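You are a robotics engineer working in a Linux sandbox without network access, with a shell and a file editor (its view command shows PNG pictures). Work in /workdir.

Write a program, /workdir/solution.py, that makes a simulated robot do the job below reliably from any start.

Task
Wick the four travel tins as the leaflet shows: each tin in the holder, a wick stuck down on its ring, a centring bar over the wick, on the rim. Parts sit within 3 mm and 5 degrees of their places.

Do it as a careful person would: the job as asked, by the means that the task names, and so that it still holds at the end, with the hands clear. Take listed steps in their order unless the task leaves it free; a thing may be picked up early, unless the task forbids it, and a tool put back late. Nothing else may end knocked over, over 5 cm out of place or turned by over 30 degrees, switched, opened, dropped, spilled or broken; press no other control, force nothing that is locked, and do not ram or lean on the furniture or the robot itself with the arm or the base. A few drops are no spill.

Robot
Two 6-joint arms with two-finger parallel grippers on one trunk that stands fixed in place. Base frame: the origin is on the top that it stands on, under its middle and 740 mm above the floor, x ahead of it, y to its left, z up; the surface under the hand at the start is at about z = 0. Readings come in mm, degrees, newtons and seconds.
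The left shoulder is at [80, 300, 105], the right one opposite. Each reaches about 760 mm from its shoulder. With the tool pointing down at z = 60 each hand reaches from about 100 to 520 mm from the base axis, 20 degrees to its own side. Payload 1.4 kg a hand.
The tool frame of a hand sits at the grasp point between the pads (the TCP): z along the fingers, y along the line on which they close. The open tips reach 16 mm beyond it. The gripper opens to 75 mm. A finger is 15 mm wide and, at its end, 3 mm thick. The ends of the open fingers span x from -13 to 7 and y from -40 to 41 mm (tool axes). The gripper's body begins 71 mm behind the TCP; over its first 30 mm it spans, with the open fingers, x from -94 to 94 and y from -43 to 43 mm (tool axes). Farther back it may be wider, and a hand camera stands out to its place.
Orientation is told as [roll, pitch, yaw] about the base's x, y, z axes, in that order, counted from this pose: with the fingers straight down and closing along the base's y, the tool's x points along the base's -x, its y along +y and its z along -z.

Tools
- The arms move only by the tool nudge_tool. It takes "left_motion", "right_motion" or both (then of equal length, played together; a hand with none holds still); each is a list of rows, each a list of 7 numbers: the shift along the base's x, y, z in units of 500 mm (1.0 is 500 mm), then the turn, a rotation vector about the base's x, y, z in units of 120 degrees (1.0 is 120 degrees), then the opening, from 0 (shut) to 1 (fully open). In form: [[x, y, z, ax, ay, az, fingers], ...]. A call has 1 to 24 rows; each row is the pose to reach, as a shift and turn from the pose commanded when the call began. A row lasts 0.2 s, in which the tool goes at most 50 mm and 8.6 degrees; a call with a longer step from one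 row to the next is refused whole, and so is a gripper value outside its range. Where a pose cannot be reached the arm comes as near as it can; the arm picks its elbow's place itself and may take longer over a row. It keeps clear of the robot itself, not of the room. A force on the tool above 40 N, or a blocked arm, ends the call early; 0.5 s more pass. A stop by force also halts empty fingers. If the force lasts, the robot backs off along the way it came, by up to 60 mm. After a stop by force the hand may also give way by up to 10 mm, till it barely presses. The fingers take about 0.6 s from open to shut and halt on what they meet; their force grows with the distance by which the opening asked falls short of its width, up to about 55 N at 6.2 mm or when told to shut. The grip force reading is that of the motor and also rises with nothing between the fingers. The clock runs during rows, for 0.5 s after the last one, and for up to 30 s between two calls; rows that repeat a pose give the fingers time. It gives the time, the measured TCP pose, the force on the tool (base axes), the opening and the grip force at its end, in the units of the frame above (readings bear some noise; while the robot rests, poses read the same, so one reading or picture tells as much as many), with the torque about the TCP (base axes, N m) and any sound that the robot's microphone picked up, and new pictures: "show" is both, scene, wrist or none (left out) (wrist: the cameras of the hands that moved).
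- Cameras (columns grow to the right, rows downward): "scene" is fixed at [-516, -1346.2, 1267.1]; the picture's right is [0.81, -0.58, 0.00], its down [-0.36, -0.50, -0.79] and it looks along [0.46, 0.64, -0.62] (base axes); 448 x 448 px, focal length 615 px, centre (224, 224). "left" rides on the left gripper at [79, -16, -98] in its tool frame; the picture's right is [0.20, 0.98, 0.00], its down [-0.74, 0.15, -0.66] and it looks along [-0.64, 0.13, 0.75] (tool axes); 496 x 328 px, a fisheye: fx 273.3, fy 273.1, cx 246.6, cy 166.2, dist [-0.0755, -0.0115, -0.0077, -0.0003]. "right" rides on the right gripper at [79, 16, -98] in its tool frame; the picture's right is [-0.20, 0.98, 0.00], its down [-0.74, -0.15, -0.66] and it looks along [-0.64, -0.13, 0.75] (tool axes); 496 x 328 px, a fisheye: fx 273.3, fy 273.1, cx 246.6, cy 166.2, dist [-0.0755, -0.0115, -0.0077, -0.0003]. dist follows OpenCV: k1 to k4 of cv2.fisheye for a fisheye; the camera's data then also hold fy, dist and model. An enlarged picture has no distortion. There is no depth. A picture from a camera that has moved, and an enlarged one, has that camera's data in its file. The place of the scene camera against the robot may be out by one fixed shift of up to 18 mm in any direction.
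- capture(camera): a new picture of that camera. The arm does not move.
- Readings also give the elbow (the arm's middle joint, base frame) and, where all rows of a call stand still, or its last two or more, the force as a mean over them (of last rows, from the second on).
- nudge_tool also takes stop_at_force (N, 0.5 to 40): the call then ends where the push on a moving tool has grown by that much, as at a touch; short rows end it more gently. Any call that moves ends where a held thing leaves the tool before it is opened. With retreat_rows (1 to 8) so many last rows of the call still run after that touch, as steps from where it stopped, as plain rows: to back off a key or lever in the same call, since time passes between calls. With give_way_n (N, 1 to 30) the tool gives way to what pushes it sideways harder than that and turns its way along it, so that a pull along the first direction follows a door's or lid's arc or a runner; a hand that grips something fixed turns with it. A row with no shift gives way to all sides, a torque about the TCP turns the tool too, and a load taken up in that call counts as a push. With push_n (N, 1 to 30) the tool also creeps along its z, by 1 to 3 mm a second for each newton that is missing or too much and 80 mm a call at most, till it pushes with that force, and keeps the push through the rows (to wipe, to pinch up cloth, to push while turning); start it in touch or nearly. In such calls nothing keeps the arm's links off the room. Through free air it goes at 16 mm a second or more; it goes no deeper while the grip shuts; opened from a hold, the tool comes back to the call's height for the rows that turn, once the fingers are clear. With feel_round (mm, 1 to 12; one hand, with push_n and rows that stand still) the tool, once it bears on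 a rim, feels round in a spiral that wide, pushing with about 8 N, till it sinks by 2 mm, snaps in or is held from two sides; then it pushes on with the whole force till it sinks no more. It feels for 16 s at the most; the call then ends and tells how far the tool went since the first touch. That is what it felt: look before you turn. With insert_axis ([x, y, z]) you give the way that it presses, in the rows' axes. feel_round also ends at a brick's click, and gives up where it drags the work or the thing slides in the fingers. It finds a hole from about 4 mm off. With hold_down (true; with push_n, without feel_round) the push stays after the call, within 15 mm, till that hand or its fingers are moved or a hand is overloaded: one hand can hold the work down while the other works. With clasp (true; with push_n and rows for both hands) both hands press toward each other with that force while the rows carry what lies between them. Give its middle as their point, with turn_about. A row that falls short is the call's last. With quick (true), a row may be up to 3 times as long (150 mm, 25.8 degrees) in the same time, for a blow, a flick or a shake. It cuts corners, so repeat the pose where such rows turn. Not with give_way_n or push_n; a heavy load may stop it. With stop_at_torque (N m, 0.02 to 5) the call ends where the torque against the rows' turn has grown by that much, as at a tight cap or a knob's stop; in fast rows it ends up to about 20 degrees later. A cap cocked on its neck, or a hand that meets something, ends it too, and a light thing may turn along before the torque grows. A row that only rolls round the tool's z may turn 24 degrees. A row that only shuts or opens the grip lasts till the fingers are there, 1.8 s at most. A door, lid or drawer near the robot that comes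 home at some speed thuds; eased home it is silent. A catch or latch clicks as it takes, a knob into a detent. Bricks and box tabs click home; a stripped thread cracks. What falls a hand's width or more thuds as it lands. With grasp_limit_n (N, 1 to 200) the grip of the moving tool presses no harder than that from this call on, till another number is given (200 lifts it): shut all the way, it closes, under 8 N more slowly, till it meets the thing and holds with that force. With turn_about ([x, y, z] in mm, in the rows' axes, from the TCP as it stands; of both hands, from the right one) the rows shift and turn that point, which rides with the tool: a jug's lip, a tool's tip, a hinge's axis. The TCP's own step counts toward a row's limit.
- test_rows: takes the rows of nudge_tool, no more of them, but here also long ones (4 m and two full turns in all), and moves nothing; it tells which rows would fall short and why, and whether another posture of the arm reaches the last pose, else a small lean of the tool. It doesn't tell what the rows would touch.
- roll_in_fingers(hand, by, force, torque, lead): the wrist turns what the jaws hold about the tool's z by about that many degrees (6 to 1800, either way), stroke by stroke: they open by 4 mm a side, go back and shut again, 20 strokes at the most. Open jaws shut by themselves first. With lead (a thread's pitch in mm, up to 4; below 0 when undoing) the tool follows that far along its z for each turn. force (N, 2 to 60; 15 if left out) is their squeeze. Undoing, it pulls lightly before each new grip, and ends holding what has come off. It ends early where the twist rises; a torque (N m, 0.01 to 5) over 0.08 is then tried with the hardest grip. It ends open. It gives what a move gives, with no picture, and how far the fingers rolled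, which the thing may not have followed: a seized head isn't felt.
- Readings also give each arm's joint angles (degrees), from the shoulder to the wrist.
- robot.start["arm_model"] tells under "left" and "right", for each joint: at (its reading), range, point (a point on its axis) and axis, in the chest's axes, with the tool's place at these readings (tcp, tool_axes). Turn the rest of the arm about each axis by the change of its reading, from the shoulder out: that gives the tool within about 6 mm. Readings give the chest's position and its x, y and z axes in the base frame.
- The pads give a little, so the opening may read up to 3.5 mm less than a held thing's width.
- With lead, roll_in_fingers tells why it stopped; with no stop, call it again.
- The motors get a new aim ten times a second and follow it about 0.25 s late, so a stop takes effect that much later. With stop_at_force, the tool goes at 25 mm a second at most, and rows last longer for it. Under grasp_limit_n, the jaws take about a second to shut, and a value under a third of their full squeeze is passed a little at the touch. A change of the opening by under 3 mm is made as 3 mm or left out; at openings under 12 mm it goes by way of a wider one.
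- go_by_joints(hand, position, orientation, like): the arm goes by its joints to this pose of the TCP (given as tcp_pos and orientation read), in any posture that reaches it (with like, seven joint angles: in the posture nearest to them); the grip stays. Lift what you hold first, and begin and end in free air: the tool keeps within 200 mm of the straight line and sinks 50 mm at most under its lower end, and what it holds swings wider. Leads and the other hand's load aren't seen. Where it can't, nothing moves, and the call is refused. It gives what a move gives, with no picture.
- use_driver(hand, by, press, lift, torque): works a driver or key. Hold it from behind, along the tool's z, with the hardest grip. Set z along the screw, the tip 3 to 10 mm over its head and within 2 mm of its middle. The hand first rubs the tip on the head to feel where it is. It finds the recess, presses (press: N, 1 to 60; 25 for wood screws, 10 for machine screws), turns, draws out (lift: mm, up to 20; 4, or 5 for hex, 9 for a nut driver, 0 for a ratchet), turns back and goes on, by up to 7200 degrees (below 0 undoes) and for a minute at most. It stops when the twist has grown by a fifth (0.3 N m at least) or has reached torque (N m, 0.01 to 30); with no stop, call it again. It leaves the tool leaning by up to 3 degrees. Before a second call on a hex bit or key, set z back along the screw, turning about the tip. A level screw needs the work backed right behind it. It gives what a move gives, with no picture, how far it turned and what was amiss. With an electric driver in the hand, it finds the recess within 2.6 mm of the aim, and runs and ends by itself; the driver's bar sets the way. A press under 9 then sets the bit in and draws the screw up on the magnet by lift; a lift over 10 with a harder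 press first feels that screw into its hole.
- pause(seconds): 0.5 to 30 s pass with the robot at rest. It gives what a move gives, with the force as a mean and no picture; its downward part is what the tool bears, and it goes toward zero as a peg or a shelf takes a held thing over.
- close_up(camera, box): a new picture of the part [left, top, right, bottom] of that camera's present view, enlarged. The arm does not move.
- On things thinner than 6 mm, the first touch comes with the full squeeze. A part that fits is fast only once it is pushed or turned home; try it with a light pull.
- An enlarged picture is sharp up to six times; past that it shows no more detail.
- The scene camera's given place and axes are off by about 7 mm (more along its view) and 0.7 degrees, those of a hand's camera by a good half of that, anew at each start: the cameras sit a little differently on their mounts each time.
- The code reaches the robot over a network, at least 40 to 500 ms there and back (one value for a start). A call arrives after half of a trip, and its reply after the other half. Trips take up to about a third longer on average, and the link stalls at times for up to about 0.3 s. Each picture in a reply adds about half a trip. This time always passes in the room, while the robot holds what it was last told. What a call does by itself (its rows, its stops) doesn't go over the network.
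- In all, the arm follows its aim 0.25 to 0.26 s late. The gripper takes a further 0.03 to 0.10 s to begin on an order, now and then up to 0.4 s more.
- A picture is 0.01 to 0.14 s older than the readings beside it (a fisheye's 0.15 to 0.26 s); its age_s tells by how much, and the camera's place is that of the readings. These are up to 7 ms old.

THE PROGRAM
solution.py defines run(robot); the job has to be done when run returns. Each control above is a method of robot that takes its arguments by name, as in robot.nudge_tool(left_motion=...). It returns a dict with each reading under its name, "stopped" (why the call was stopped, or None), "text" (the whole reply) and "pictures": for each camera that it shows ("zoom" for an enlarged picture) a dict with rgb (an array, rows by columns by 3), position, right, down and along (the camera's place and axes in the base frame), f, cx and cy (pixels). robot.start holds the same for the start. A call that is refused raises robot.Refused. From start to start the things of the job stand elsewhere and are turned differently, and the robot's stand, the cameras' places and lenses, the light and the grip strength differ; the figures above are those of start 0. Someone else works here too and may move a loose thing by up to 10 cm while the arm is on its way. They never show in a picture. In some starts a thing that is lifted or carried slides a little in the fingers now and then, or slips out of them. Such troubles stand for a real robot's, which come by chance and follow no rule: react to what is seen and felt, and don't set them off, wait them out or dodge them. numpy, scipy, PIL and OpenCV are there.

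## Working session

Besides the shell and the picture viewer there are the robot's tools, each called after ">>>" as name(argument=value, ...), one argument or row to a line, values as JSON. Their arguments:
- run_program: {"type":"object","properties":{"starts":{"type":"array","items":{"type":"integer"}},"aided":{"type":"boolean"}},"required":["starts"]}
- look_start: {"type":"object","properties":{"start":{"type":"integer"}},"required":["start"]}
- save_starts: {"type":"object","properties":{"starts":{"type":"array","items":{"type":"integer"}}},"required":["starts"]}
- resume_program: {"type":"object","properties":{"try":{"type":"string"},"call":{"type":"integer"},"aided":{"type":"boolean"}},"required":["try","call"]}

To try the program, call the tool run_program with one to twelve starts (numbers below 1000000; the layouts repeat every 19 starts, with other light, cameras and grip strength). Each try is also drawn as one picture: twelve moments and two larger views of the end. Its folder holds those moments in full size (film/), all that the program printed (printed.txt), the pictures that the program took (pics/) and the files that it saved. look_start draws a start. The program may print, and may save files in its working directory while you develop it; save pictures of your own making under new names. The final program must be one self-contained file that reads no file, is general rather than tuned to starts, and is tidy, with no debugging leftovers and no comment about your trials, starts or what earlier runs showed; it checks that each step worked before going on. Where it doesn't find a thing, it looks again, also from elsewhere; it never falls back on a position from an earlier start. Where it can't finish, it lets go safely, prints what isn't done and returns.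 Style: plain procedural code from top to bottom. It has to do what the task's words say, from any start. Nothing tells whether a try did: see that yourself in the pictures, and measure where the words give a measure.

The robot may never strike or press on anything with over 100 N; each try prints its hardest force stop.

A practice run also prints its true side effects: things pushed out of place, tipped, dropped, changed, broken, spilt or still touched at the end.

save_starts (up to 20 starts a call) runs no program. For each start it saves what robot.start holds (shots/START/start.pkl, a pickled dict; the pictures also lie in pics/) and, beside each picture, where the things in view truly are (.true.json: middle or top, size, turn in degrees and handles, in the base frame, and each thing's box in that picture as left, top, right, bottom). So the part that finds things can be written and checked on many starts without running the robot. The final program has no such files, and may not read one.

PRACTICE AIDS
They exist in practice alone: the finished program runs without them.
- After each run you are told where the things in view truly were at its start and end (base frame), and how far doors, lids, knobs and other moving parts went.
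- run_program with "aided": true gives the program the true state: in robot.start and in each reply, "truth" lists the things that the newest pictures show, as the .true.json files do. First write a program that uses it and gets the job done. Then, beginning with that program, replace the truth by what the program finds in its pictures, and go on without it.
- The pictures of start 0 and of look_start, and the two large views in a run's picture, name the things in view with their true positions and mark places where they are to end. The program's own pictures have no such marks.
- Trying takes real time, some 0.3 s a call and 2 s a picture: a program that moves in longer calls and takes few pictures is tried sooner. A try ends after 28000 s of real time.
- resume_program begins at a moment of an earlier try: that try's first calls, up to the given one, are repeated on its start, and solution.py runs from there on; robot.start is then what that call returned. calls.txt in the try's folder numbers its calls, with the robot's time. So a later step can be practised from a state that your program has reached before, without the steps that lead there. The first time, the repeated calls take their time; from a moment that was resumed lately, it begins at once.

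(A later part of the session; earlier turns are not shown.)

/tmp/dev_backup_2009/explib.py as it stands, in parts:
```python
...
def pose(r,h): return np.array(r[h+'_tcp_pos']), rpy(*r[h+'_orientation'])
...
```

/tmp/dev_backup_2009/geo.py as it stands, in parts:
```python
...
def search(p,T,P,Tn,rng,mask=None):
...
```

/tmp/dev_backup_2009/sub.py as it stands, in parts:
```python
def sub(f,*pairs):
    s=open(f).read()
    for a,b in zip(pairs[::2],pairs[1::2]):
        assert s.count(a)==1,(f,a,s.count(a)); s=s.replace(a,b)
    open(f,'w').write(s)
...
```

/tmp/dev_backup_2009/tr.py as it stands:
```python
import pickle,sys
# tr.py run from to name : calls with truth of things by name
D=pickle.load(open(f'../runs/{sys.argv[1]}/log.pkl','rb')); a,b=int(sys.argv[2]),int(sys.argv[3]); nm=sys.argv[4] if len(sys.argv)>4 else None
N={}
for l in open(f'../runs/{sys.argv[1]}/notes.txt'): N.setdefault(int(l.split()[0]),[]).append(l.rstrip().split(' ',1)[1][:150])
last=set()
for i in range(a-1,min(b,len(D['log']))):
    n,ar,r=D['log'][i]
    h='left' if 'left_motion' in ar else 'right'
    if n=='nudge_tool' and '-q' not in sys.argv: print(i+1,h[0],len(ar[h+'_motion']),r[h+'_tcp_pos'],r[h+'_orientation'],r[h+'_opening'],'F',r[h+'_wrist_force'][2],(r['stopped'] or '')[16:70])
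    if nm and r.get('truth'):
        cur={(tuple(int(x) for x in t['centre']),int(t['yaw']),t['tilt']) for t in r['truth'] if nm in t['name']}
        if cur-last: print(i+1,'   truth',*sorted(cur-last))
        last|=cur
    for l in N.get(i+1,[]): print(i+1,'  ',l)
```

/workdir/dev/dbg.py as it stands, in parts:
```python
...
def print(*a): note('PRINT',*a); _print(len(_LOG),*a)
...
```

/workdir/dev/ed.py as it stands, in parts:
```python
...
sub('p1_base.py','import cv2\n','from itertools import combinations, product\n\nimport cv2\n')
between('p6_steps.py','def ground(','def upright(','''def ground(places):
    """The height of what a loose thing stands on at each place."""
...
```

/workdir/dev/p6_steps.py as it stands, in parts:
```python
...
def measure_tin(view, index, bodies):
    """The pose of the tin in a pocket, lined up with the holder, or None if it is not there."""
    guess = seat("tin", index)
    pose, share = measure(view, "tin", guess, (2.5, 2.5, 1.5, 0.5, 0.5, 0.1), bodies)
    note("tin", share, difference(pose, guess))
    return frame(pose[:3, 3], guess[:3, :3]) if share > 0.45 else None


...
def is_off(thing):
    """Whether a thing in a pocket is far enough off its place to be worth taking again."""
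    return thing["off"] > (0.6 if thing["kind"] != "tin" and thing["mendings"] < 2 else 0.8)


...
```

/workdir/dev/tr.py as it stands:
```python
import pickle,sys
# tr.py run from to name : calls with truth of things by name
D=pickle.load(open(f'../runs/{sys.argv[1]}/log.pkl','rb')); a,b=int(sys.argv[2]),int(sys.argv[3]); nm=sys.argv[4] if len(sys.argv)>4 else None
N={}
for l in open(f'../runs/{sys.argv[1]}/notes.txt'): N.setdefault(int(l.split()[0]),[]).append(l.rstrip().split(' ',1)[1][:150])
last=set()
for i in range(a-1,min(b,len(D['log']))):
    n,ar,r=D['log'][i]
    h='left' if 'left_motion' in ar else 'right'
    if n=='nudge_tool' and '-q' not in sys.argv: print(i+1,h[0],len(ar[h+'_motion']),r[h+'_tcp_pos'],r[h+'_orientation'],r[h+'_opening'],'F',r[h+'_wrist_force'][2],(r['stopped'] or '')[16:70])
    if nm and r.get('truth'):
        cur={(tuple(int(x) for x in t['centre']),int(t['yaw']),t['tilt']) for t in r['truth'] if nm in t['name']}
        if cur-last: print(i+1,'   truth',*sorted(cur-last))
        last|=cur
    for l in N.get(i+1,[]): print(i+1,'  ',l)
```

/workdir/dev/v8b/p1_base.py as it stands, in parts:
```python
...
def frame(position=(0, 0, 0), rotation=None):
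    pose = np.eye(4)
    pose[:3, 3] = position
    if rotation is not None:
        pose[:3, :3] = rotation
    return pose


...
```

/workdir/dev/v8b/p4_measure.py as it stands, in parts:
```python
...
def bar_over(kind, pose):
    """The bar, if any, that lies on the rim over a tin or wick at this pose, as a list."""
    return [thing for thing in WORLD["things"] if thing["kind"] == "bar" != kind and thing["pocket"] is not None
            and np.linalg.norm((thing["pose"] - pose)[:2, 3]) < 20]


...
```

>>> run_program(
  starts=[192,187,195,197,198,199,181,182,184,186],
  aided=true,
)

```text
start 192: the program ran to its end; ended at 786 s after 596 calls; force stops 0; side effects: none; picture: runs/055_start192/film.png
truly, at the start (base frame, mm): travel tin middle [142.0, -25.0, 19.0], turned 116.0 degrees; tabbed wick middle [461.0, -101.0, 51.0], turned 95.0 degrees; centring bar middle [439.0, -406.0, 11.0], turned 82.0 degrees; travel tin middle [443.0, 40.0, 19.0], turned -58.0 degrees; tabbed wick middle [466.0, -149.0, 51.0], turned 95.0 degrees; centring bar middle [458.0, -318.0, 11.0], turned -16.0 degrees; travel tin middle [362.0, 157.0, 19.0], turned -124.0 degrees; tabbed wick middle [470.0, -197.0, 51.0], turned 95.0 degrees; centring bar middle [415.0, -572.0, 11.0], turned -53.0 degrees; travel tin middle [534.0, 152.0, 19.0], turned 80.0 degrees; tabbed wick middle [474.0, -245.0, 51.0], turned 95.0 degrees; centring bar middle [156.0, -571.0, 11.0], turned 93.0 degrees; wick plate middle [463.0, -174.0, 3.0], turned -85.0 degrees; wick spool middle [630.0, 325.0, 40.0], turned 90.0 degrees; leaflet middle [619.0, -175.0, 133.0], turned -90.0 degrees; lid carton middle [630.0, -655.0, 40.0], turned -97.0 degrees
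truly, at the end (base frame, mm): travel tin middle [177.0, -589.0, 19.0], turned 1.0 degrees; tabbed wick middle [349.0, -447.0, 50.0], turned 29.0 degrees; centring bar middle [349.0, -447.0, 42.0], turned 151.0 degrees; travel tin middle [258.0, -542.0, 19.0], turned -109.0 degrees; tabbed wick middle [187.0, -584.0, 49.0], turned -35.0 degrees; centring bar middle [187.0, -583.0, 42.0], turned -67.0 degrees; travel tin middle [185.0, -15.0, 19.0], turned -85.0 degrees; tabbed wick middle [256.0, -542.0, 49.0], turned 0.0 degrees; centring bar middle [192.0, -18.0, 42.0], turned 52.0 degrees; travel tin middle [346.0, -454.0, 19.0], turned 6.0 degrees; tabbed wick middle [192.0, -18.0, 49.0], turned -160.0 degrees; centring bar middle [255.0, -543.0, 42.0], turned 136.0 degrees
516 All four tins are wicked.
OFF [[0.2, 0.5, 0.3], [0.1, 0.4, 0.3], [0.2, 0.1, 0.3], [0.2, 0.3, 0.3]] presses 5
TRUE [[[319, -310, 25], [319, -310, 55], [319, -310, 48, 1]], [[320, -220, 25], [320, -221, 55], [320, -220, 48, 0]], [[321, -130, 25], [321, -129, 55], [321, -130, 48, 0]], [[320, -40, 25], [321, -41, 55], [321, -40, 48, 0]]]
AUDIT stuck | stuck | stuck | stuck
clock 786.0 calls 596 views 148 cpu 76

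start 187: the program ran to its end; ended at 706 s after 536 calls; force stops 0; side effects: none; picture: runs/055_start187/film.png
truly, at the start (base frame, mm): travel tin middle [203.0, -185.0, 19.0], turned -21.0 degrees; tabbed wick middle [423.0, -24.0, 51.0], turned 90.0 degrees; centring bar middle [431.0, -298.0, 11.0], turned -98.0 degrees; travel tin middle [349.0, 119.0, 19.0], turned 144.0 degrees; tabbed wick middle [423.0, -72.0, 51.0], turned 90.0 degrees; centring bar middle [377.0, -505.0, 11.0], turned -102.0 degrees; travel tin middle [240.0, 214.0, 19.0], turned -101.0 degrees; tabbed wick middle [424.0, -120.0, 51.0], turned 90.0 degrees; centring bar middle [277.0, -669.0, 11.0], turned 87.0 degrees; travel tin middle [326.0, 264.0, 19.0], turned 83.0 degrees; tabbed wick middle [424.0, -168.0, 51.0], turned 90.0 degrees; centring bar middle [500.0, -537.0, 11.0], turned 91.0 degrees; wick plate middle [419.0, -96.0, 3.0], turned -90.0 degrees; wick spool middle [630.0, 325.0, 40.0], turned 90.0 degrees; leaflet middle [601.0, -60.0, 133.0], turned -90.0 degrees; lid carton middle [630.0, -655.0, 40.0], turned -97.0 degrees
truly, at the end (base frame, mm): travel tin middle [339.0, -467.0, 19.0], turned -108.0 degrees; tabbed wick middle [203.0, -27.0, 50.0], turned 139.0 degrees; centring bar middle [186.0, -588.0, 42.0], turned 112.0 degrees; travel tin middle [174.0, -595.0, 19.0], turned 61.0 degrees; tabbed wick middle [338.0, -467.0, 49.0], turned -13.0 degrees; centring bar middle [284.0, -551.0, 42.0], turned -48.0 degrees; travel tin middle [195.0, -20.0, 19.0], turned -103.0 degrees; tabbed wick middle [186.0, -588.0, 49.0], turned -25.0 degrees; centring bar middle [203.0, -27.0, 42.0], turned -124.0 degrees; travel tin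 middle [276.0, -560.0, 19.0], turned -26.0 degrees; tabbed wick middle [284.0, -551.0, 49.0], turned -5.0 degrees; centring bar middle [337.0, -467.0, 42.0], turned 134.0 degrees
450 All four tins are wicked.
OFF [[0.3, 0.3, 0.4], [0.3, 0.1, 0.4], [0.3, 0.4, 0.2], [0.3, 0.2, 0.3]] presses 4
TRUE [[[320, -309, 25], [320, -310, 55], [319, -309, 48, 0]], [[321, -220, 25], [320, -220, 55], [319, -220, 48, -1]], [[320, -130, 25], [320, -129, 55], [320, -130, 48, 0]], [[321, -40, 25], [321, -41, 55], [320, -40, 48, 0]]]
AUDIT stuck | stuck | stuck | stuck
clock 705.7 calls 536 views 126 cpu 71

start 195: the program ran to its end; ended at 854 s after 605 calls; force stops 0; side effects: none; picture: runs/055_start195/film.png
truly, at the start (base frame, mm): travel tin middle [507.0, 197.0, 19.0], turned -133.0 degrees; tabbed wick middle [454.0, -31.0, 51.0], turned 99.0 degrees; centring bar middle [356.0, -536.0, 11.0], turned -172.0 degrees; travel tin middle [427.0, 106.0, 19.0], turned -81.0 degrees; tabbed wick middle [462.0, -79.0, 51.0], turned 99.0 degrees; centring bar middle [421.0, -677.0, 11.0], turned -102.0 degrees; travel tin middle [314.0, 166.0, 19.0], turned -156.0 degrees; tabbed wick middle [470.0, -126.0, 51.0], turned 99.0 degrees; centring bar middle [281.0, -639.0, 11.0], turned 112.0 degrees; travel tin middle [212.0, -8.0, 19.0], turned -19.0 degrees; tabbed wick middle [478.0, -173.0, 51.0], turned 99.0 degrees; centring bar middle [440.0, -403.0, 11.0], turned 126.0 degrees; wick plate middle [461.0, -103.0, 3.0], turned -81.0 degrees; wick spool middle [630.0, 325.0, 40.0], turned 90.0 degrees; leaflet middle [619.0, -175.0, 133.0], turned -90.0 degrees; lid carton middle [630.0, -655.0, 40.0], turned -97.0 degrees
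truly, at the end (base frame, mm): travel tin middle [217.0, -551.0, 19.0], turned 125.0 degrees; tabbed wick middle [199.0, -115.0, 49.0], turned 138.0 degrees; centring bar middle [226.0, -544.0, 42.0], turned 125.0 degrees; travel tin middle [198.0, -115.0, 19.0], turned -63.0 degrees; tabbed wick middle [154.0, -18.0, 49.0], turned 124.0 degrees; travel tin middle [290.0, -468.0, 19.0], turned 156.0 degrees; tabbed wick middle [226.0, -544.0, 49.0], turned 36.0 degrees; centring bar middle [153.0, -17.0, 42.0], turned -113.0 degrees; travel tin middle [153.0, -17.0, 19.0], turned -13.0 degrees; tabbed wick middle [294.0, -462.0, 50.0], turned 78.0 degrees; centring bar middle [295.0, -462.0, 42.0], turned 147.0 degrees; mould tube middle [408.0, 845.0, 45.0], turned 90.0 degrees
520 All four tins are wicked.
OFF [[0.1, 0.3, 0.4], [0.3, 0.1, 0.3], [0.2, 0.3, 0.3], [0.3, 0.2, 0.6]] presses 4
TRUE [[[320, -310, 25], [320, -311, 55], [320, -311, 48, 0]], [[320, -221, 25], [321, -220, 55], [320, -220, 48, 0]], [[320, -129, 25], [320, -130, 55], [319, -130, 48, 0]], [[321, -41, 25], [321, -41, 55], [322, -41, 48, 0]]]
AUDIT stuck | stuck | stuck | stuck
clock 853.6 calls 605 views 141 cpu 75

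start 197: the program ran to its end; ended at 1265 s after 852 calls; force stops 0; side effects: none; picture: runs/055_start197/film.png
truly, at the start (base frame, mm): travel tin middle [197.0, -82.0, 19.0], turned 67.0 degrees; tabbed wick middle [469.0, -95.0, 51.0], turned 89.0 degrees; centring bar middle [487.0, -450.0, 11.0], turned 77.0 degrees; travel tin middle [407.0, 151.0, 19.0], turned 50.0 degrees; tabbed wick middle [468.0, -143.0, 51.0], turned 89.0 degrees; centring bar middle [351.0, -430.0, 11.0], turned 173.0 degrees; travel tin middle [415.0, 50.0, 19.0], turned 6.0 degrees; tabbed wick middle [467.0, -191.0, 51.0], turned 89.0 degrees; centring bar middle [405.0, -531.0, 11.0], turned -165.0 degrees; travel tin middle [410.0, 261.0, 19.0], turned 39.0 degrees; tabbed wick middle [466.0, -239.0, 51.0], turned 89.0 degrees; centring bar middle [171.0, -208.0, 11.0], turned -42.0 degrees; wick plate middle [463.0, -167.0, 3.0], turned -91.0 degrees; leaflet middle [619.0, -175.0, 133.0], turned -90.0 degrees; wick spool middle [630.0, 325.0, 40.0], turned 90.0 degrees; lid carton middle [630.0, -655.0, 40.0], turned -97.0 degrees
truly, at the end (base frame, mm): travel tin middle [123.0, -604.0, 19.0], turned -118.0 degrees; tabbed wick middle [189.0, -11.0, 50.0], turned 62.0 degrees; centring bar middle [190.0, -10.0, 42.0], turned -106.0 degrees; travel tin middle [341.0, -463.0, 19.0], turned -13.0 degrees; tabbed wick middle [345.0, -457.0, 49.0], turned 8.0 degrees; centring bar middle [137.0, -598.0, 42.0], turned 102.0 degrees; travel tin middle [242.0, -563.0, 19.0], turned -83.0 degrees; tabbed wick middle [137.0, -597.0, 49.0], turned -55.0 degrees; centring bar middle [251.0, -555.0, 43.0], turned 121.0 degrees; travel tin middle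 [182.0, -6.0, 19.0], turned 36.0 degrees; tabbed wick middle [251.0, -555.0, 48.0], turned 30.0 degrees; centring bar middle [345.0, -456.0, 42.0], turned -31.0 degrees
65 Trying again: the tin is not where it was.
267 Trying again: the wick is not seen in its place.
419 Trying again: no tin is seen under the wick.
770 All four tins are wicked.
OFF [[0.7, 0.4, 0.2], [0.2, 0.1, 0.2], [0.2, 0.3, 0.3], [0.4, 0.3, 0.3]] presses 5
TRUE [[[321, -310, 25], [319, -311, 55], [320, -311, 48, 0]], [[319, -220, 25], [319, -220, 55], [319, -220, 48, 0]], [[320, -129, 25], [320, -129, 55], [320, -130, 48, 0]], [[320, -40, 25], [321, -41, 55], [320, -40, 48, 0]]]
AUDIT stuck | stuck | stuck | stuck
clock 1265.1 calls 852 views 215 cpu 183

start 198: the program ran to its end; ended at 865 s after 535 calls; force stops 0; side effects: none; picture: runs/055_start198/film.png
truly, at the start (base frame, mm): travel tin middle [137.0, -59.0, 19.0], turned 167.0 degrees; tabbed wick middle [463.0, -143.0, 51.0], turned 91.0 degrees; centring bar middle [445.0, -412.0, 11.0], turned -18.0 degrees; travel tin middle [378.0, 87.0, 19.0], turned 75.0 degrees; tabbed wick middle [463.0, -191.0, 51.0], turned 91.0 degrees; centring bar middle [399.0, -277.0, 11.0], turned 92.0 degrees; travel tin middle [507.0, 210.0, 19.0], turned 62.0 degrees; tabbed wick middle [464.0, -239.0, 51.0], turned 91.0 degrees; centring bar middle [283.0, -423.0, 11.0], turned -137.0 degrees; travel tin middle [233.0, 81.0, 19.0], turned 86.0 degrees; tabbed wick middle [465.0, -287.0, 51.0], turned 91.0 degrees; centring bar middle [184.0, -526.0, 11.0], turned 78.0 degrees; wick plate middle [459.0, -215.0, 3.0], turned -89.0 degrees; wick spool middle [630.0, 325.0, 40.0], turned 90.0 degrees; leaflet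 middle [612.0, -156.0, 133.0], turned -90.0 degrees; lid carton middle [630.0, -655.0, 40.0], turned -97.0 degrees
truly, at the end (base frame, mm): travel tin middle [159.0, -2.0, 19.0], turned -139.0 degrees; tabbed wick middle [342.0, -442.0, 49.0], turned 9.0 degrees; centring bar middle [518.0, -238.0, 35.0], turned 179.0 degrees; travel tin middle [257.0, -538.0, 19.0], turned 6.0 degrees; tabbed wick middle [258.0, -537.0, 49.0], turned 20.0 degrees; centring bar middle [257.0, -537.0, 42.0], turned 130.0 degrees; travel tin middle [337.0, -452.0, 19.0], turned -14.0 degrees; tabbed wick middle [161.0, -4.0, 49.0], turned 116.0 degrees; centring bar middle [342.0, -442.0, 42.0], turned 148.0 degrees; travel tin middle [459.0, -253.0, 34.0], turned 103.0 degrees; tabbed wick middle [488.0, -246.0, 35.0], turned 103.0 degrees; centring bar middle [163.0, -4.0, 42.0], turned -111.0 degrees; wick plate middle [458.0, -215.0, 3.0], turned -89.0 degrees
75 Trying again: the tin is not seen in the fingers as it was taken.
76 Trying again: the tin slipped out of the fingers.
87 Trying again: the tin is not where it was.
460 All four tins are wicked.
OFF [[0.3, 0.3, 0.2], [0.2, 0.4, 0.2], [0.3, 0.4, 0.2], [0.4, 0.2, 0.2]] presses 4
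TRUE [[[320, -311, 25], [320, -311, 55], [320, -310, 48, 0]], [[319, -220, 25], [320, -220, 55], [319, -221, 48, 0]], [[321, -130, 25], [321, -130, 55], [321, -130, 48, 0]], [[320, -39, 25], [320, -39, 55], [319, -39, 48, 1]]]
AUDIT stuck | the tin slipped out of the fingers | stuck | stuck | stuck
clock 864.7 calls 535 views 138 cpu 85

start 199: the program ran to its end; ended at 814 s after 565 calls; force stops 0; side effects: none; picture: runs/055_start199/film.png
truly, at the start (base frame, mm): travel tin middle [183.0, -130.0, 19.0], turned 104.0 degrees; tabbed wick middle [434.0, -92.0, 51.0], turned 98.0 degrees; centring bar middle [271.0, -563.0, 11.0], turned 55.0 degrees; travel tin middle [174.0, 213.0, 19.0], turned 7.0 degrees; tabbed wick middle [440.0, -140.0, 51.0], turned 98.0 degrees; centring bar middle [423.0, -490.0, 11.0], turned 58.0 degrees; travel tin middle [204.0, 68.0, 19.0], turned 69.0 degrees; tabbed wick middle [447.0, -188.0, 51.0], turned 98.0 degrees; centring bar middle [437.0, -362.0, 11.0], turned -127.0 degrees; travel tin middle [313.0, 210.0, 19.0], turned 48.0 degrees; tabbed wick middle [454.0, -235.0, 51.0], turned 98.0 degrees; centring bar middle [178.0, -268.0, 11.0], turned 152.0 degrees; wick plate middle [439.0, -164.0, 3.0], turned -82.0 degrees; leaflet middle [611.0, -181.0, 133.0], turned -89.0 degrees; wick spool middle [630.0, 325.0, 40.0], turned 90.0 degrees; lid carton middle [630.0, -655.0, 40.0], turned -97.0 degrees
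truly, at the end (base frame, mm): travel tin middle [327.0, -473.0, 19.0], turned -35.0 degrees; tabbed wick middle [333.0, -463.0, 49.0], turned 31.0 degrees; centring bar middle [210.0, -113.0, 9.0], turned -51.0 degrees; travel tin middle [378.0, -88.0, 30.0], turned -78.0 degrees; tabbed wick middle [188.0, -131.0, 8.0], turned 131.0 degrees; centring bar middle [258.0, -543.0, 43.0], turned -53.0 degrees; travel tin middle [248.0, -553.0, 19.0], turned -46.0 degrees; tabbed wick middle [183.0, -36.0, 49.0], turned 130.0 degrees; centring bar middle [183.0, -37.0, 42.0], turned -113.0 degrees; travel tin middle [183.0, -36.0, 19.0], turned 70.0 degrees; tabbed wick middle [258.0, -543.0, 49.0], turned 35.0 degrees; centring bar middle [332.0, -463.0, 42.0], turned 144.0 degrees
172 Trying again: the wick slipped out of the fingers.
488 All four tins are wicked.
OFF [[0.1, 0.3, 0.3], [0.1, 0.3, 0.4], [0.1, 0.1, 0.4], [0.1, 0.2, 0.4]] presses 4
TRUE [[[320, -311, 25], [320, -310, 55], [320, -311, 48, 0]], [[321, -220, 25], [320, -220, 55], [319, -220, 48, 0]], [[320, -131, 25], [320, -131, 55], [321, -131, 48, 0]], [[320, -39, 25], [320, -39, 55], [319, -40, 48, 0]]]
AUDIT stuck | stuck | stuck | the tin slipped out of the fingers
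clock 814.4 calls 565 views 144 cpu 86

start 181: the program ran to its end; ended at 944 s after 590 calls; force stops 0; side effects: none; picture: runs/055_start181/film.png
truly, at the start (base frame, mm): travel tin middle [143.0, 488.0, 19.0], turned -33.0 degrees; tabbed wick middle [371.0, 129.0, 51.0], turned 93.0 degrees; centring bar middle [111.0, 111.0, 11.0], turned -103.0 degrees; travel tin middle [3.0, 136.0, 19.0], turned -116.0 degrees; tabbed wick middle [374.0, 81.0, 51.0], turned 93.0 degrees; centring bar middle [344.0, -223.0, 11.0], turned -55.0 degrees; travel tin middle [345.0, 293.0, 19.0], turned -56.0 degrees; tabbed wick middle [376.0, 33.0, 51.0], turned 93.0 degrees; centring bar middle [295.0, 165.0, 11.0], turned 98.0 degrees; travel tin middle [288.0, 498.0, 19.0], turned 168.0 degrees; tabbed wick middle [379.0, -15.0, 51.0], turned 93.0 degrees; centring bar middle [356.0, -131.0, 11.0], turned -39.0 degrees; lid carton middle [530.0, -355.0, 40.0], turned -97.0 degrees; leaflet middle [519.0, 125.0, 133.0], turned -90.0 degrees; wick plate middle [370.0, 57.0, 3.0], turned -87.0 degrees; wick spool middle [530.0, 625.0, 40.0], turned 90.0 degrees
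truly, at the end (base frame, mm): travel tin middle [325.0, 496.0, 19.0], turned 5.0 degrees; tabbed wick middle [325.0, 496.0, 49.0], turned -67.0 degrees; centring bar middle [116.0, 571.0, 43.0], turned -95.0 degrees; travel tin middle [106.0, 574.0, 19.0], turned -17.0 degrees; tabbed wick middle [116.0, 571.0, 48.0], turned 176.0 degrees; centring bar middle [223.0, 575.0, 42.0], turned 61.0 degrees; travel tin middle [223.0, 576.0, 19.0], turned -56.0 degrees; tabbed wick middle [223.0, 576.0, 49.0], turned 150.0 degrees; centring bar middle [325.0, 495.0, 42.0], turned 97.0 degrees; travel tin middle [324.0, 376.0, 19.0], turned 109.0 degrees; tabbed wick middle [325.0, 376.0, 49.0], turned 138.0 degrees; centring bar middle [324.0, 375.0, 42.0], turned 15.0 degrees; wick spool middle [530.0, 625.0, 40.0], turned 90.0 degrees; lid carton middle [530.0, -355.0, 40.0], turned -97.0 degrees
truly, parts that move: kettle switch turns from 0 (shut) to 14 (open) degrees: 0 at the start, 0 to 0 on the way, 0 at the end
504 All four tins are wicked.
OFF [[0.1, 0.3, 0.2], [0.5, 0.2, 0.3], [0.2, 0.4, 0.4], [0.2, 0.2, 0.3]] presses 4
TRUE [[[219, -10, 25], [219, -9, 55], [219, -10, 48, 0]], [[219, 80, 25], [219, 80, 55], [218, 80, 48, 0]], [[220, 170, 25], [220, 170, 55], [221, 170, 48, -1]], [[220, 260, 25], [220, 260, 55], [220, 260, 48, -1]]]
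AUDIT stuck | stuck | stuck | stuck
clock 943.9 calls 590 views 135 cpu 80

start 182: the program ran to its end; ended at 625 s after 516 calls; force stops 0; side effects: none; picture: runs/055_start182/film.png
truly, at the start (base frame, mm): travel tin middle [136.0, 73.0, 19.0], turned -114.0 degrees; tabbed wick middle [470.0, -57.0, 51.0], turned 79.0 degrees; centring bar middle [339.0, -458.0, 11.0], turned 171.0 degrees; travel tin middle [557.0, 113.0, 19.0], turned -158.0 degrees; tabbed wick middle [461.0, -104.0, 51.0], turned 79.0 degrees; centring bar middle [222.0, -436.0, 11.0], turned -151.0 degrees; travel tin middle [360.0, 175.0, 19.0], turned -170.0 degrees; tabbed wick middle [451.0, -151.0, 51.0], turned 79.0 degrees; centring bar middle [434.0, -312.0, 11.0], turned 33.0 degrees; travel tin middle [240.0, 57.0, 19.0], turned 56.0 degrees; tabbed wick middle [442.0, -198.0, 51.0], turned 79.0 degrees; centring bar middle [364.0, -579.0, 11.0], turned 78.0 degrees; wick plate middle [451.0, -127.0, 3.0], turned -101.0 degrees; leaflet middle [619.0, -175.0, 133.0], turned -90.0 degrees; wick spool middle [630.0, 325.0, 40.0], turned 90.0 degrees; lid carton middle [630.0, -655.0, 40.0], turned -97.0 degrees
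truly, at the end (base frame, mm): travel tin middle [287.0, -519.0, 19.0], turned 128.0 degrees; tabbed wick middle [133.0, -608.0, 49.0], turned -48.0 degrees; centring bar middle [133.0, -609.0, 42.0], turned 121.0 degrees; travel tin middle [180.0, -61.0, 19.0], turned -125.0 degrees; tabbed wick middle [385.0, -467.0, 49.0], turned 49.0 degrees; centring bar middle [385.0, -466.0, 42.0], turned 153.0 degrees; travel tin middle [385.0, -467.0, 19.0], turned 134.0 degrees; tabbed wick middle [181.0, -61.0, 49.0], turned 110.0 degrees; centring bar middle [181.0, -62.0, 42.0], turned 47.0 degrees; travel tin middle [134.0, -608.0, 19.0], turned -116.0 degrees; tabbed wick middle [295.0, -511.0, 49.0], turned -2.0 degrees; centring bar middle [295.0, -511.0, 42.0], turned 134.0 degrees; mould tube middle [340.0, 810.0, 45.0], turned 90.0 degrees; mould tube middle [340.0, 880.0, 45.0], turned 90.0 degrees; mould tube middle [408.0, 845.0, 45.0], turned 90.0 degrees
439 All four tins are wicked.
OFF [[0.5, 0.2, 0.5], [0.5, 0.2, 0.4], [0.5, 0.4, 0.3], [0.2, 0.2, 0.3]] presses 4
TRUE [[[321, -309, 25], [320, -310, 55], [320, -309, 48, 0]], [[320, -220, 25], [320, -219, 55], [320, -219, 48, 0]], [[319, -130, 25], [320, -130, 55], [319, -129, 48, 0]], [[320, -39, 25], [320, -38, 55], [320, -39, 48, 0]]]
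AUDIT stuck | stuck | stuck | stuck
clock 624.5 calls 516 views 126 cpu 67

start 184: the program ran to its end; ended at 915 s after 547 calls; force stops 0; side effects: none; picture: runs/055_start184/film.png
truly, at the start (base frame, mm): travel tin middle [180.0, -175.0, 19.0], turned -79.0 degrees; tabbed wick middle [465.0, -254.0, 51.0], turned 87.0 degrees; centring bar middle [467.0, -485.0, 11.0], turned 86.0 degrees; travel tin middle [202.0, -76.0, 19.0], turned -31.0 degrees; tabbed wick middle [462.0, -302.0, 51.0], turned 87.0 degrees; centring bar middle [311.0, -577.0, 11.0], turned -144.0 degrees; travel tin middle [224.0, 132.0, 19.0], turned 78.0 degrees; tabbed wick middle [460.0, -350.0, 51.0], turned 87.0 degrees; centring bar middle [113.0, -445.0, 11.0], turned 52.0 degrees; travel tin middle [434.0, 95.0, 19.0], turned 131.0 degrees; tabbed wick middle [457.0, -398.0, 51.0], turned 87.0 degrees; centring bar middle [240.0, -691.0, 11.0], turned 55.0 degrees; wick plate middle [456.0, -326.0, 3.0], turned -93.0 degrees; leaflet middle [616.0, -291.0, 133.0], turned -89.0 degrees; wick spool middle [630.0, 225.0, 40.0], turned 90.0 degrees; mould tube middle [340.0, 710.0, 45.0], turned 90.0 degrees
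truly, at the end (base frame, mm): travel tin middle [234.0, -543.0, 19.0], turned 166.0 degrees; tabbed wick middle [242.0, -534.0, 49.0], turned 33.0 degrees; centring bar middle [320.0, -409.0, 48.0], turned -180.0 degrees; travel tin middle [128.0, -605.0, 19.0], turned 175.0 degrees; tabbed wick middle [204.0, -79.0, 49.0], turned -124.0 degrees; centring bar middle [133.0, -600.0, 43.0], turned 105.0 degrees; travel tin middle [321.0, -410.0, 25.0], turned -11.0 degrees; tabbed wick middle [133.0, -601.0, 48.0], turned 63.0 degrees; centring bar middle [242.0, -534.0, 42.0], turned 125.0 degrees; travel tin middle [195.0, -69.0, 19.0], turned 161.0 degrees; tabbed wick middle [320.0, -410.0, 55.0], turned 122.0 degrees; centring bar middle [204.0, -79.0, 42.0], turned -124.0 degrees; wick plate middle [456.0, -326.0, 3.0], turned -93.0 degrees
472 All four tins are wicked.
OFF [[0.2, 0.3, 0.3], [0.2, 0.3, 0.3], [0.3, 0.4, 0.3], [0.2, 0.3, 0.3]] presses 4
TRUE [[[320, -411, 25], [320, -411, 55], [320, -410, 48, 0]], [[321, -320, 25], [320, -320, 55], [320, -321, 48, 0]], [[320, -230, 25], [320, -230, 55], [320, -231, 48, 1]], [[320, -139, 25], [320, -139, 55], [320, -139, 48, 0]]]
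AUDIT the tin slipped out of the fingers | 28/33/28 | stuck | stuck
clock 914.4 calls 547 views 135 cpu 68

start 186: the program ran to its end; ended at 787 s after 581 calls; force stops 0; side effects: none; picture: runs/055_start186/film.png
truly, at the start (base frame, mm): travel tin middle [179.0, 20.0, 19.0], turned -140.0 degrees; tabbed wick middle [467.0, -52.0, 51.0], turned 91.0 degrees; centring bar middle [404.0, -396.0, 11.0], turned 30.0 degrees; travel tin middle [289.0, 97.0, 19.0], turned -139.0 degrees; tabbed wick middle [468.0, -100.0, 51.0], turned 91.0 degrees; centring bar middle [173.0, -269.0, 11.0], turned -158.0 degrees; travel tin middle [311.0, 247.0, 19.0], turned -83.0 degrees; tabbed wick middle [469.0, -148.0, 51.0], turned 91.0 degrees; centring bar middle [515.0, -536.0, 11.0], turned -87.0 degrees; travel tin middle [450.0, 47.0, 19.0], turned -124.0 degrees; tabbed wick middle [470.0, -196.0, 51.0], turned 91.0 degrees; centring bar middle [361.0, -476.0, 11.0], turned -143.0 degrees; wick plate middle [464.0, -124.0, 3.0], turned -89.0 degrees; leaflet middle [615.0, -183.0, 133.0], turned -91.0 degrees; wick spool middle [630.0, 325.0, 40.0], turned 90.0 degrees; lid carton middle [630.0, -655.0, 40.0], turned -97.0 degrees
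truly, at the end (base frame, mm): travel tin middle [186.0, -6.0, 19.0], turned -119.0 degrees; tabbed wick middle [309.0, -486.0, 49.0], turned -13.0 degrees; centring bar middle [309.0, -486.0, 42.0], turned -40.0 degrees; travel tin middle [304.0, -498.0, 19.0], turned 117.0 degrees; tabbed wick middle [419.0, -438.0, 49.0], turned 46.0 degrees; centring bar middle [201.0, -575.0, 43.0], turned -68.0 degrees; travel tin middle [418.0, -437.0, 19.0], turned -140.0 degrees; tabbed wick middle [188.0, -9.0, 49.0], turned 110.0 degrees; centring bar middle [418.0, -438.0, 42.0], turned -21.0 degrees; travel tin middle [195.0, -579.0, 19.0], turned 121.0 degrees; tabbed wick middle [201.0, -575.0, 49.0], turned -17.0 degrees; centring bar middle [188.0, -10.0, 42.0], turned -113.0 degrees
500 All four tins are wicked.
OFF [[0.2, 0.3, 0.4], [0.1, 0.3, 0.3], [0.4, 0.5, 0.4], [0.2, 0.4, 0.3]] presses 5
TRUE [[[321, -309, 25], [320, -309, 55], [320, -309, 48, 0]], [[321, -220, 25], [321, -221, 55], [321, -220, 48, 0]], [[320, -129, 25], [320, -129, 55], [319, -129, 48, 0]], [[321, -40, 25], [322, -41, 55], [321, -41, 48, 0]]]
AUDIT stuck | stuck | stuck | stuck
clock 786.4 calls 581 views 137 cpu 75
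```

```bash
cd /workdir/dev; mkdir -p v8; cp p[0-9]_*.py v8/; grep -E 'PLAN|PRINT|examined|RIGHT|release|sits|STOP' ../runs/055_start197/notes.txt | awk '$1<640' | cut -c1-150
```

```text
62 v25 t72 PLAN tin right [198. -78.] 60 6 [ 320. -305.] 0
65 v26 t94 PRINT Trying again: the tin is not where it was.
87 v34 t136 examined tin 249.41 [162.6 -23.1   2.6] 1.16 0.60
87 v34 t136 PLAN tin left [410. 266.] 345 6 [320. -35.] 3
116 v42 t176 sits 1.00 [ 0.8 -0.3  0.1] 0.94 0 tin
116 v42 t176 PLAN tin right [414.  54.] 45 17 [ 320. -215.] 1
143 v50 t211 sits 1.00 [-0.2  0.5  0.4] 0.46 0 tin
143 v50 t211 PLAN tin left [406. 156.] 330 17 [ 320. -125.] 2
170 v58 t244 sits 1.00 [-0.2 -0.5  0.7] 0.74 0 tin
170 v58 t244 PLAN tin right [162.6 -23.1] 0 6 [ 320. -305.] 0
200 v66 t283 sits 1.00 [-0.5  0.5  0.1] 0.37 0 tin
200 v66 t283 PLAN wick right [468. -90.] 60 11 [320. -35.] 3
224 v71 t316 sits 1.00 [-0.8 -2.1 -0.1] 0.28 0 wick
224 v71 t316 PLAN wick right [319.9 -35.7] 60 11 [320. -35.] 3
242 v75 t335 sits 1.00 [-0.   2.2  0. ] 0.78 0 wick
242 v75 t335 PLAN wick left [321.9 -32.3] 315 11 [320. -35.] 3
267 v80 t369 PRINT Trying again: the wick is not seen in its place.
291 v89 t416 examined wick 111.91 [318.7 -37.4  21.9] 52.41 47.28
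291 v89 t416 RIGHT wick ('left', 24, array([344.3,  16.5,  74.7]), [-0.38, 0.1, -0.92], array([ 0.5,  0.1, 70.9]))
303 v90 t443 release [337.2 156.5  78.7] [0.0, -0.0, 1.0] [0.5, 0.0, -0.87]
328 v98 t487 examined wick 122.98 [338.  159.1   0.6] 0.85 0.24
328 v98 t487 PLAN wick right [ 466. -186.] 60 11 [ 320. -305.] 0
356 v103 t533 sits 1.00 [-0.4 -0.3 -0. ] 0.72 0 wick
356 v103 t533 PLAN wick right [ 468. -138.] 75 11 [ 320. -125.] 2
380 v108 t563 sits 1.00 [-0.8  0.3 -0. ] 0.25 0 wick
380 v108 t563 PLAN wick right [ 466. -234.] 0 17 [ 320. -215.] 1
405 v113 t592 sits 1.00 [ 1.1 -0.1 -0. ] 0.38 0 wick
405 v113 t592 PLAN wick left [338.  159.1] 195 17 [320. -35.] 3
419 v116 t615 PRINT Trying again: no tin is seen under the wick.
420 v116 t616 release [336.  161.9  69.8] [-0.04, 0.02, 1.0] [-0.34, 0.0, -0.94]
433 v118 t636 sits 1.00 [ 1.8 -2.9  4.2] 10.54 0 tin
451 v126 t672 examined tin 147.48 [320.2 -38.6  12.6] 10.96 3.41
472 v134 t720 examined wick 121.54 [341.8 158.5  -0. ] 0.86 0.07
472 v134 t720 RIGHT tin ('right', 75, array([321. , -33.7,  46.2]), [0.02, -0.01, -1.0], array([-0. ,  0.2, 24. ]))
483 v135 t743 release [ 119.7 -599.    33.4] [0.0, -0.0, 1.0] [-0.17, 0.0, -0.98]
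511 v143 t798 examined tin 256.31 [ 119.6 -599.2    5.3] 0.74 0.67
511 v143 t798 PLAN tin right [ 119.6 -599.2] 60 6 [320. -35.] 3
537 v151 t835 sits 1.00 [ 0.3 -0.7  0.3] 0.51 0 tin
537 v151 t835 PLAN wick left [341.8 158.5] 285 17 [320. -35.] 3
565 v156 t877 sits 1.00 [-0.2 -1.5 -0. ] 1.40 0 wick
565 v156 t877 PLAN bar right [ 348. -424.] 180 6 [ 320. -305.] 0
592 v161 t915 sits 1.00 [-0.8 -0.3 -0.2] 0.91 0.02 bar
592 v161 t915 PLAN bar right [ 404. -526.] 0 6 [ 320. -215.] 1
616 v166 t945 sits 1.00 [-0.5  0.  -0.2] 0.80 -0.25 bar
616 v166 t945 PLAN bar right [ 170. -202.] 180 6 [ 320. -125.] 2
637 v171 t972 sits 1.00 [ 0.1 -0.8 -0.2] 0.70 -0.33 bar
637 v171 t972 PLAN bar right [ 484. -444.] 225 6 [320. -35.] 3
```

```bash
cd /workdir/dev; export OMP_NUM_THREADS=1; python3 tr.py 055_start197 212 268 'tabbed' | grep -v travel | cut -c1-200; python3 tr.py 055_start197 200 420 'travel tin' -q | grep truth | cut -c1-200
```

```text
212    truth ((317, -43, 109), 74, 0) ((466, -239, 51), 89, 0) ((467, -191, 51), 89, 0) ((468, -143, 51), 89, 0)
212    v69 t303 held 0.95 [ 0.5 -0.3  1.2  0.   0.   0.1]
212    v69 t303 tin 0.92 [ 1.  -0.3  0.7  0.1  0.3 -0. ]
212    v69 t303 aim 55 [ 2.9  3.4  2.2  0.4 -0.4 -0. ]
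213 r 1 [316.4, -28.1, 137.0] [-0.1, -15.7, 46.3] 1.6 F -0.7 
213    truth ((320, -40, 110), 73, 1)
214 r 2 [317.9, -27.9, 92.0] [-0.1, -15.8, 46.6] 1.6 F 0.5 
214    truth ((321, -40, 65), 73, 1)
215    v70 t306 held 0.97 [-0.4 -0.2  0.9  0.  -0.2 -0.3]
215    v70 t306 tin 0.86 [1.2 0.  0.5 0.  0.4 0. ]
215    v70 t306 aim 8 [-1.6 -0.9 -0.4 -0.3  0.3 -0. ]
216 r 1 [318.1, -27.5, 89.5] [-0.1, -15.4, 46.6] 1.6 F -1.0 
216    truth ((321, -40, 63), 73, 1)
217 r 1 [316.2, -29.0, 85.7] [-0.1, -15.1, 46.6] 1.6 F -0.1 
217    truth ((319, -41, 59), 73, 1)
218 r 1 [316.6, -28.8, 86.2] [0.3, -15.4, 46.5] 1.6 F 1.4 
219 r 1 [316.1, -28.3, 84.3] [-0.3, -15.3, 46.7] 1.6 F 0.4 
219    truth ((320, -41, 58), 73, 1)
219    v70 t310 crept [-0.4 -0.2  0.8 -0.2 -0.2  0.1]
220 r 1 [316.4, -29.2, 81.9] [-0.2, -15.4, 46.7] 1.6 F 0.2  (right hand): the force on the tool changed by as muc
220    truth ((320, -42, 55), 73, 1)
220    v70 t311 lower True [-0.1 -0.9 -1.6 -0.1 -0.1  0.1] [-1.2, -0.4, 0.2]
221 r 7 [316.1, -29.0, 80.6] [-0.2, -15.6, 46.7] 2.2 F 10.8 
221    truth ((320, -42, 55), 72, 1)
221    v70 t313 stick 10.80
222 r 3 [316.0, -29.1, 78.1] [-0.2, -15.5, 46.7] 24.2 F 0.9 
222    truth ((320, -41, 55), 72, 0)
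223 r 2 [309.3, -34.4, 126.2] [-0.2, -15.5, 46.9] 24.2 F -0.7 
224    v71 t316 tin 0.90 [ 0.6  1.4  0.7 -0.   0.4  0. ]
224    v71 t316 share wick 0.91
224    v71 t316 sits 1.00 [-0.8 -2.1 -0.1] 0.28 0 wick
224    v71 t316 PLAN wick right [319.9 -35.7] 60 11 [320. -35.] 3
225 r 1 [308.0, -36.9, 134.7] [-0.2, -15.2, 46.8] 24.2 F -0.8 
226    v72 t318 size_up 0.93 [ 0.2 -0.9  0.7 -0.2  0.6  0.2]
227 r 1 [310.0, -36.2, 122.0] [-0.2, -14.6, 47.1] 24.2 F -1.2 
228 r 2 [315.2, -32.0, 82.7] [0.1, -15.2, 47.2] 24.2 F 1.0 
229    v73 t321 size_up 0.90 [ 0.3 -0.6  1.3  0.1  0.5  0.1]
230 r 2 [315.4, -31.3, 82.1] [0.0, -15.3, 47.3] 1.6 F 1.2 
231 r 1 [314.4, -30.0, 88.5] [0.0, -15.5, 46.7] 1.6 F -0.1 
231    truth ((320, -41, 61), 72, 0)
232    v74 t325 held 0.88 [-0.2 -0.1  0.7  0.  -0.1  0.1]
232    v74 t325 tin 0.82 [ 0.8  1.7  1.4  0.1  0.1 -0. ]
232    v74 t325 aim 8 [ 1.2  2.   2.5 -0.1 -0.   0. ]
233 r 1 [315.7, -28.7, 92.0] [0.1, -15.9, 46.6] 1.6 F 0.0 
233    truth ((322, -39, 65), 72, 1)
234 r 1 [316.3, -28.2, 89.0] [-0.2, -15.1, 46.8] 1.6 F -0.3 
234    truth ((322, -39, 62), 72, 1)
235 r 1 [314.8, -27.4, 86.2] [-0.2, -15.2, 46.5] 1.6 F -1.2 
235    truth ((321, -38, 59), 71, 1)
236 r 1 [315.6, -27.5, 85.3] [-0.3, -15.5, 46.8] 1.6 F -0.5 
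236    truth ((321, -38, 58), 72, 1)
237 r 1 [316.0, -27.6, 83.7] [0.1, -15.5, 46.6] 1.6 F -0.5 
237    truth ((321, -37, 56), 72, 0)
237    v74 t330 crept [ 0.3  0.5  0.7  0.2  0.1 -0.1]
238 r 1 [315.4, -27.2, 82.4] [0.1, -15.7, 46.7] 1.6 F 0.5  (right hand): the force on the tool changed by as muc
238    truth ((320, -37, 55), 72, 1)
238    v74 t331 lower True [-0.1  1.  -0.6  0.3 -0.   0. ] [0.2, -0.5, 0.5]
239 r 7 [315.3, -27.7, 81.2] [0.1, -15.9, 46.7] 2.2 F 11.0 
239    truth ((321, -37, 55), 71, 1)
239    v74 t333 stick 11.00
240 r 3 [315.3, -27.6, 78.4] [0.1, -15.4, 46.7] 24.2 F 0.9 
240    truth ((321, -37, 55), 71, 0)
241 r 2 [309.2, -36.6, 126.2] [0.1, -15.3, 46.6] 24.2 F -1.4 
242    v75 t335 tin 0.89 [1.9 0.5 0.5 0.  0.4 0. ]
242    v75 t335 share wick 0.92
242    v75 t335 sits 1.00 [-0.   2.2  0. ] 0.78 0 wick
242    v75 t335 PLAN wick left [321.9 -32.3] 315 11 [320. -35.] 3
243 r 14 [301.1, -452.0, 169.3] [-0.2, -10.7, -30.6] 24.2 F 0.8 
244 r 5 [188.8, -520.1, 180.4] [-0.4, -9.2, -58.2] 24.2 F 1.1 
245 l 2 [181.3, 515.9, 180.3] [0.5, -6.5, 61.0] 25.1 F -0.1 
246 l 14 [269.8, 168.3, 180.2] [0.6, -6.7, -32.2] 25.1 F 0.9 
247 l 3 [208.7, 102.2, 181.5] [0.3, -6.5, -52.4] 25.1 F 1.1 
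248 l 5 [313.3, -30.6, 132.0] [0.8, -12.5, -58.6] 25.1 F -1.3 
249    v76 t351 size_up 0.87 [-0.6  1.6  1.3  0.2  0.6  0.1]
250 l 1 [313.7, -31.2, 122.0] [0.4, -12.4, -58.4] 25.1 F 1.4 
251 l 2 [317.8, -39.0, 84.2] [0.6, -13.1, -58.9] 25.1 F -0.5 
252    v77 t354 size_up 0.91 [-1.  -1.3  0.4 -0.1  0.4  0.1]
253 l 2 [317.5, -39.4, 83.6] [0.3, -13.2, -58.9] 1.6 F 2.7 
254 l 1 [317.1, -41.7, 90.9] [0.3, -13.2, -59.0] 1.6 F -0.2 
254    truth ((322, -38, 62), 71, 0)
255    v78 t358 held 0.90 [-0.1  0.6  0.7 -0.2 -0.1  0.5]
255    v78 t358 tin 0.99 [ 0.4 -2.6  7.1  0.3  0.3 -0. ]
255    v78 t358 aim 8 [-0.5 -3.6  8.2 -0.1  0.1 -0. ]
256 l 1 [315.8, -45.8, 99.9] [0.2, -13.4, -59.0] 1.6 F -0.8 
256    truth ((320, -42, 71), 71, 0)
257    v79 t359 held 0.92 [-0.3  0.   0.7 -0.  -0.1 -0.5]
257    v79 t359 tin 0 [-5.5  1.3 -0.8 -0.1 -0.2 -0. ]
257    v79 t359 aim 8 [ 0.5  1.2 -0.1  0.3  0.1  0. ]
258 l 1 [316.8, -44.6, 98.2] [0.2, -13.3, -58.9] 1.6 F 0.1 
258    truth ((320, -42, 69), 71, 0)
259 l 1 [316.4, -44.7, 95.5] [0.4, -12.8, -59.2] 1.6 F 0.8 
259    truth ((321, -41, 67), 71, 1)
260 l 1 [316.7, -44.9, 92.8] [0.5, -13.0, -59.2] 1.6 F 0.8 
260    truth ((321, -41, 64), 71, 1)
261 l 1 [316.6, -44.8, 91.8] [0.0, -13.0, -59.1] 1.6 F 0.4 
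261    truth ((320, -42, 63), 71, 0)
261    v79 t363 crept [-0.2  0.1 -0.  -0.   0.3 -0.1]
262 l 1 [315.9, -45.5, 89.6] [0.1, -13.3, -58.8] 1.6 F 4.7 
262    truth ((320, -42, 61), 71, 0)
262    v79 t364 lower False [-0.6 -0.7 -2.2 -0.2  0.   0.2] [1.6, -1.6, 4.7]
263 l 1 [316.5, -44.8, 88.3] [0.3, -13.3, -58.9] 1.6 F 9.2 
263    truth ((320, -42, 61), 71, 1)
263    v79 t365 lower False [ 0.2  0.1 -3.5 -0.1 -0.1  0.1] [1.3, 1.0, 9.2]
264 l 7 [316.5, -43.5, 86.7] [0.7, -13.6, -59.0] 2.2 F 12.3 
264    truth ((321, -41, 60), 70, 1)
264    v79 t367 stick 12.30
265 l 3 [316.8, -44.6, 79.1] [0.8, -12.9, -59.0] 24.2 F 0.4 
265    truth ((323, -33, 59), 70, 11)
266 l 2 [312.0, -35.4, 127.9] [0.8, -13.0, -58.9] 24.2 F -0.5 
266    truth ((334, -11, 48), 83, 51)
267    v80 t369 tin 0.28 [ 3.4 -2.3  0.7 -0.1  0.2  0. ]
267    v80 t369 share wick 0
267    v80 t369 share wick 0
267    v80 t369 PRINT Trying again: the wick is not seen in its place.
268 l 6 [205.6, 99.9, 183.1] [0.2, -6.6, -52.4] 24.2 F 0.1 
200    truth ((319, -310, 25), -36, 0) ((319, -220, 25), -24, 0) ((320, -129, 25), 19, 0) ((320, -40, 25), -6, 0)
221    truth ((321, -40, 25), -6, 0)
238    truth ((320, -39, 25), -6, 0)
254    truth ((321, -41, 32), -6, 0)
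256    truth ((320, -45, 41), -6, 0)
258    truth ((319, -45, 39), -7, 0)
259    truth ((320, -44, 36), -7, 1)
260    truth ((320, -40, 30), -4, 11)
402    truth ((320, -220, 25), -24, 0)
```

```bash
cd /workdir/dev; python3 - <<'E'
import glob,re,numpy as np
np.set_printoptions(suppress=True,linewidth=220,precision=1)
W=[];Z=[];B=[];mend=0
for f in sorted(glob.glob('../runs/05[45]_*/notes.txt')):
    cur=None
    for l in open(f):
        w=l.split()
        if 'All four' in l: break
        if w[3]=='PLAN': cur=w[4]
        v=lambda:np.array(re.search(r'\[(.*?)\]',l).group(1).split(),float)
        if w[3]=='sits' and w[-1]=='wick' and cur=='wick': W.append(np.hypot(*v()[:2]))
        if w[3]=='sits' and w[-1]=='bar' and cur=='bar': B.append(np.hypot(*v()[:2]))
        if w[3]=='tin' and float(w[4])>0.45: Z.append(v()[2])
print(len(W),np.sort(W)[-25:]); print(len(B),np.sort(B)[-25:]); print(len(Z),np.sort(Z)[:10],np.sort(Z)[-10:])
E
```

```text
84 [1.3 1.3 1.3 1.3 1.4 1.4 1.4 1.4 1.4 1.4 1.4 1.4 1.4 1.4 1.5 1.5 1.5 1.5 1.5 1.6 1.6 2.2 2.2 2.2 3.9]
98 [1.4 1.4 1.5 1.5 1.5 1.5 1.6 1.6 1.6 1.6 1.7 1.7 1.7 1.9 2.  2.  2.1 2.3 2.3 2.3 2.6 3.6 4.5 5.4 5.7]
859 [-4.  -3.4 -3.3 -3.2 -3.2 -3.1 -3.  -3.  -3.  -3. ] [1.9 2.  2.  2.  2.  2.7 2.8 3.  3.2 7.1]
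```

```bash
cd /workdir/dev; python3 - <<'E'
from sub import *
sub('p6_steps.py','''    return frame(pose[:3, 3], guess[:3, :3]) if share > 0.45 else None
''','''    return frame(pose[:3, 3], guess[:3, :3]) if share > 0.45 and pose[2, 3] - guess[2, 3] < 5 else None
''','''    """Whether a thing in a pocket is far enough off its place to be worth taking again."""
    return thing''','''    """Whether a thing in a pocket is far enough off its place to be worth taking again. A bare wick is centred later anyway."""
    if thing["kind"] == "wick" and not bar_over("wick", thing["pose"]):
        return thing["off"] > 1
    return thing''')
E
sh build.sh; for f in ../runs/05[45]_*/notes.txt; do awk -v f=$f '$4=="PLAN"{c=$5} $4=="sits"&&$NF=="bar"&&c=="bar"{s=$0; gsub(/.*\[/,"",s); gsub(/\].*/,"",s); split(s,a," "); if (a[1]^2+a[2]^2>9) print f, $0}' $f; done
```

```text
../runs/055_start181/notes.txt 355 v93 t564 sits 1.00 [-3.   3.3 -0.1] 0.52 0.29 bar
../runs/055_start186/notes.txt 369 v97 t490 sits 1.00 [-3.1  4.4 -0.2] 1.12 1.14 bar
../runs/055_start195/notes.txt 404 v104 t562 sits 1.00 [ 3.3 -4.7 -0.1] 1.21 2.60 bar
../runs/055_start197/notes.txt 663 v176 t1006 sits 1.00 [-3.4  1.1  0.3] 0.91 0.40 bar
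```

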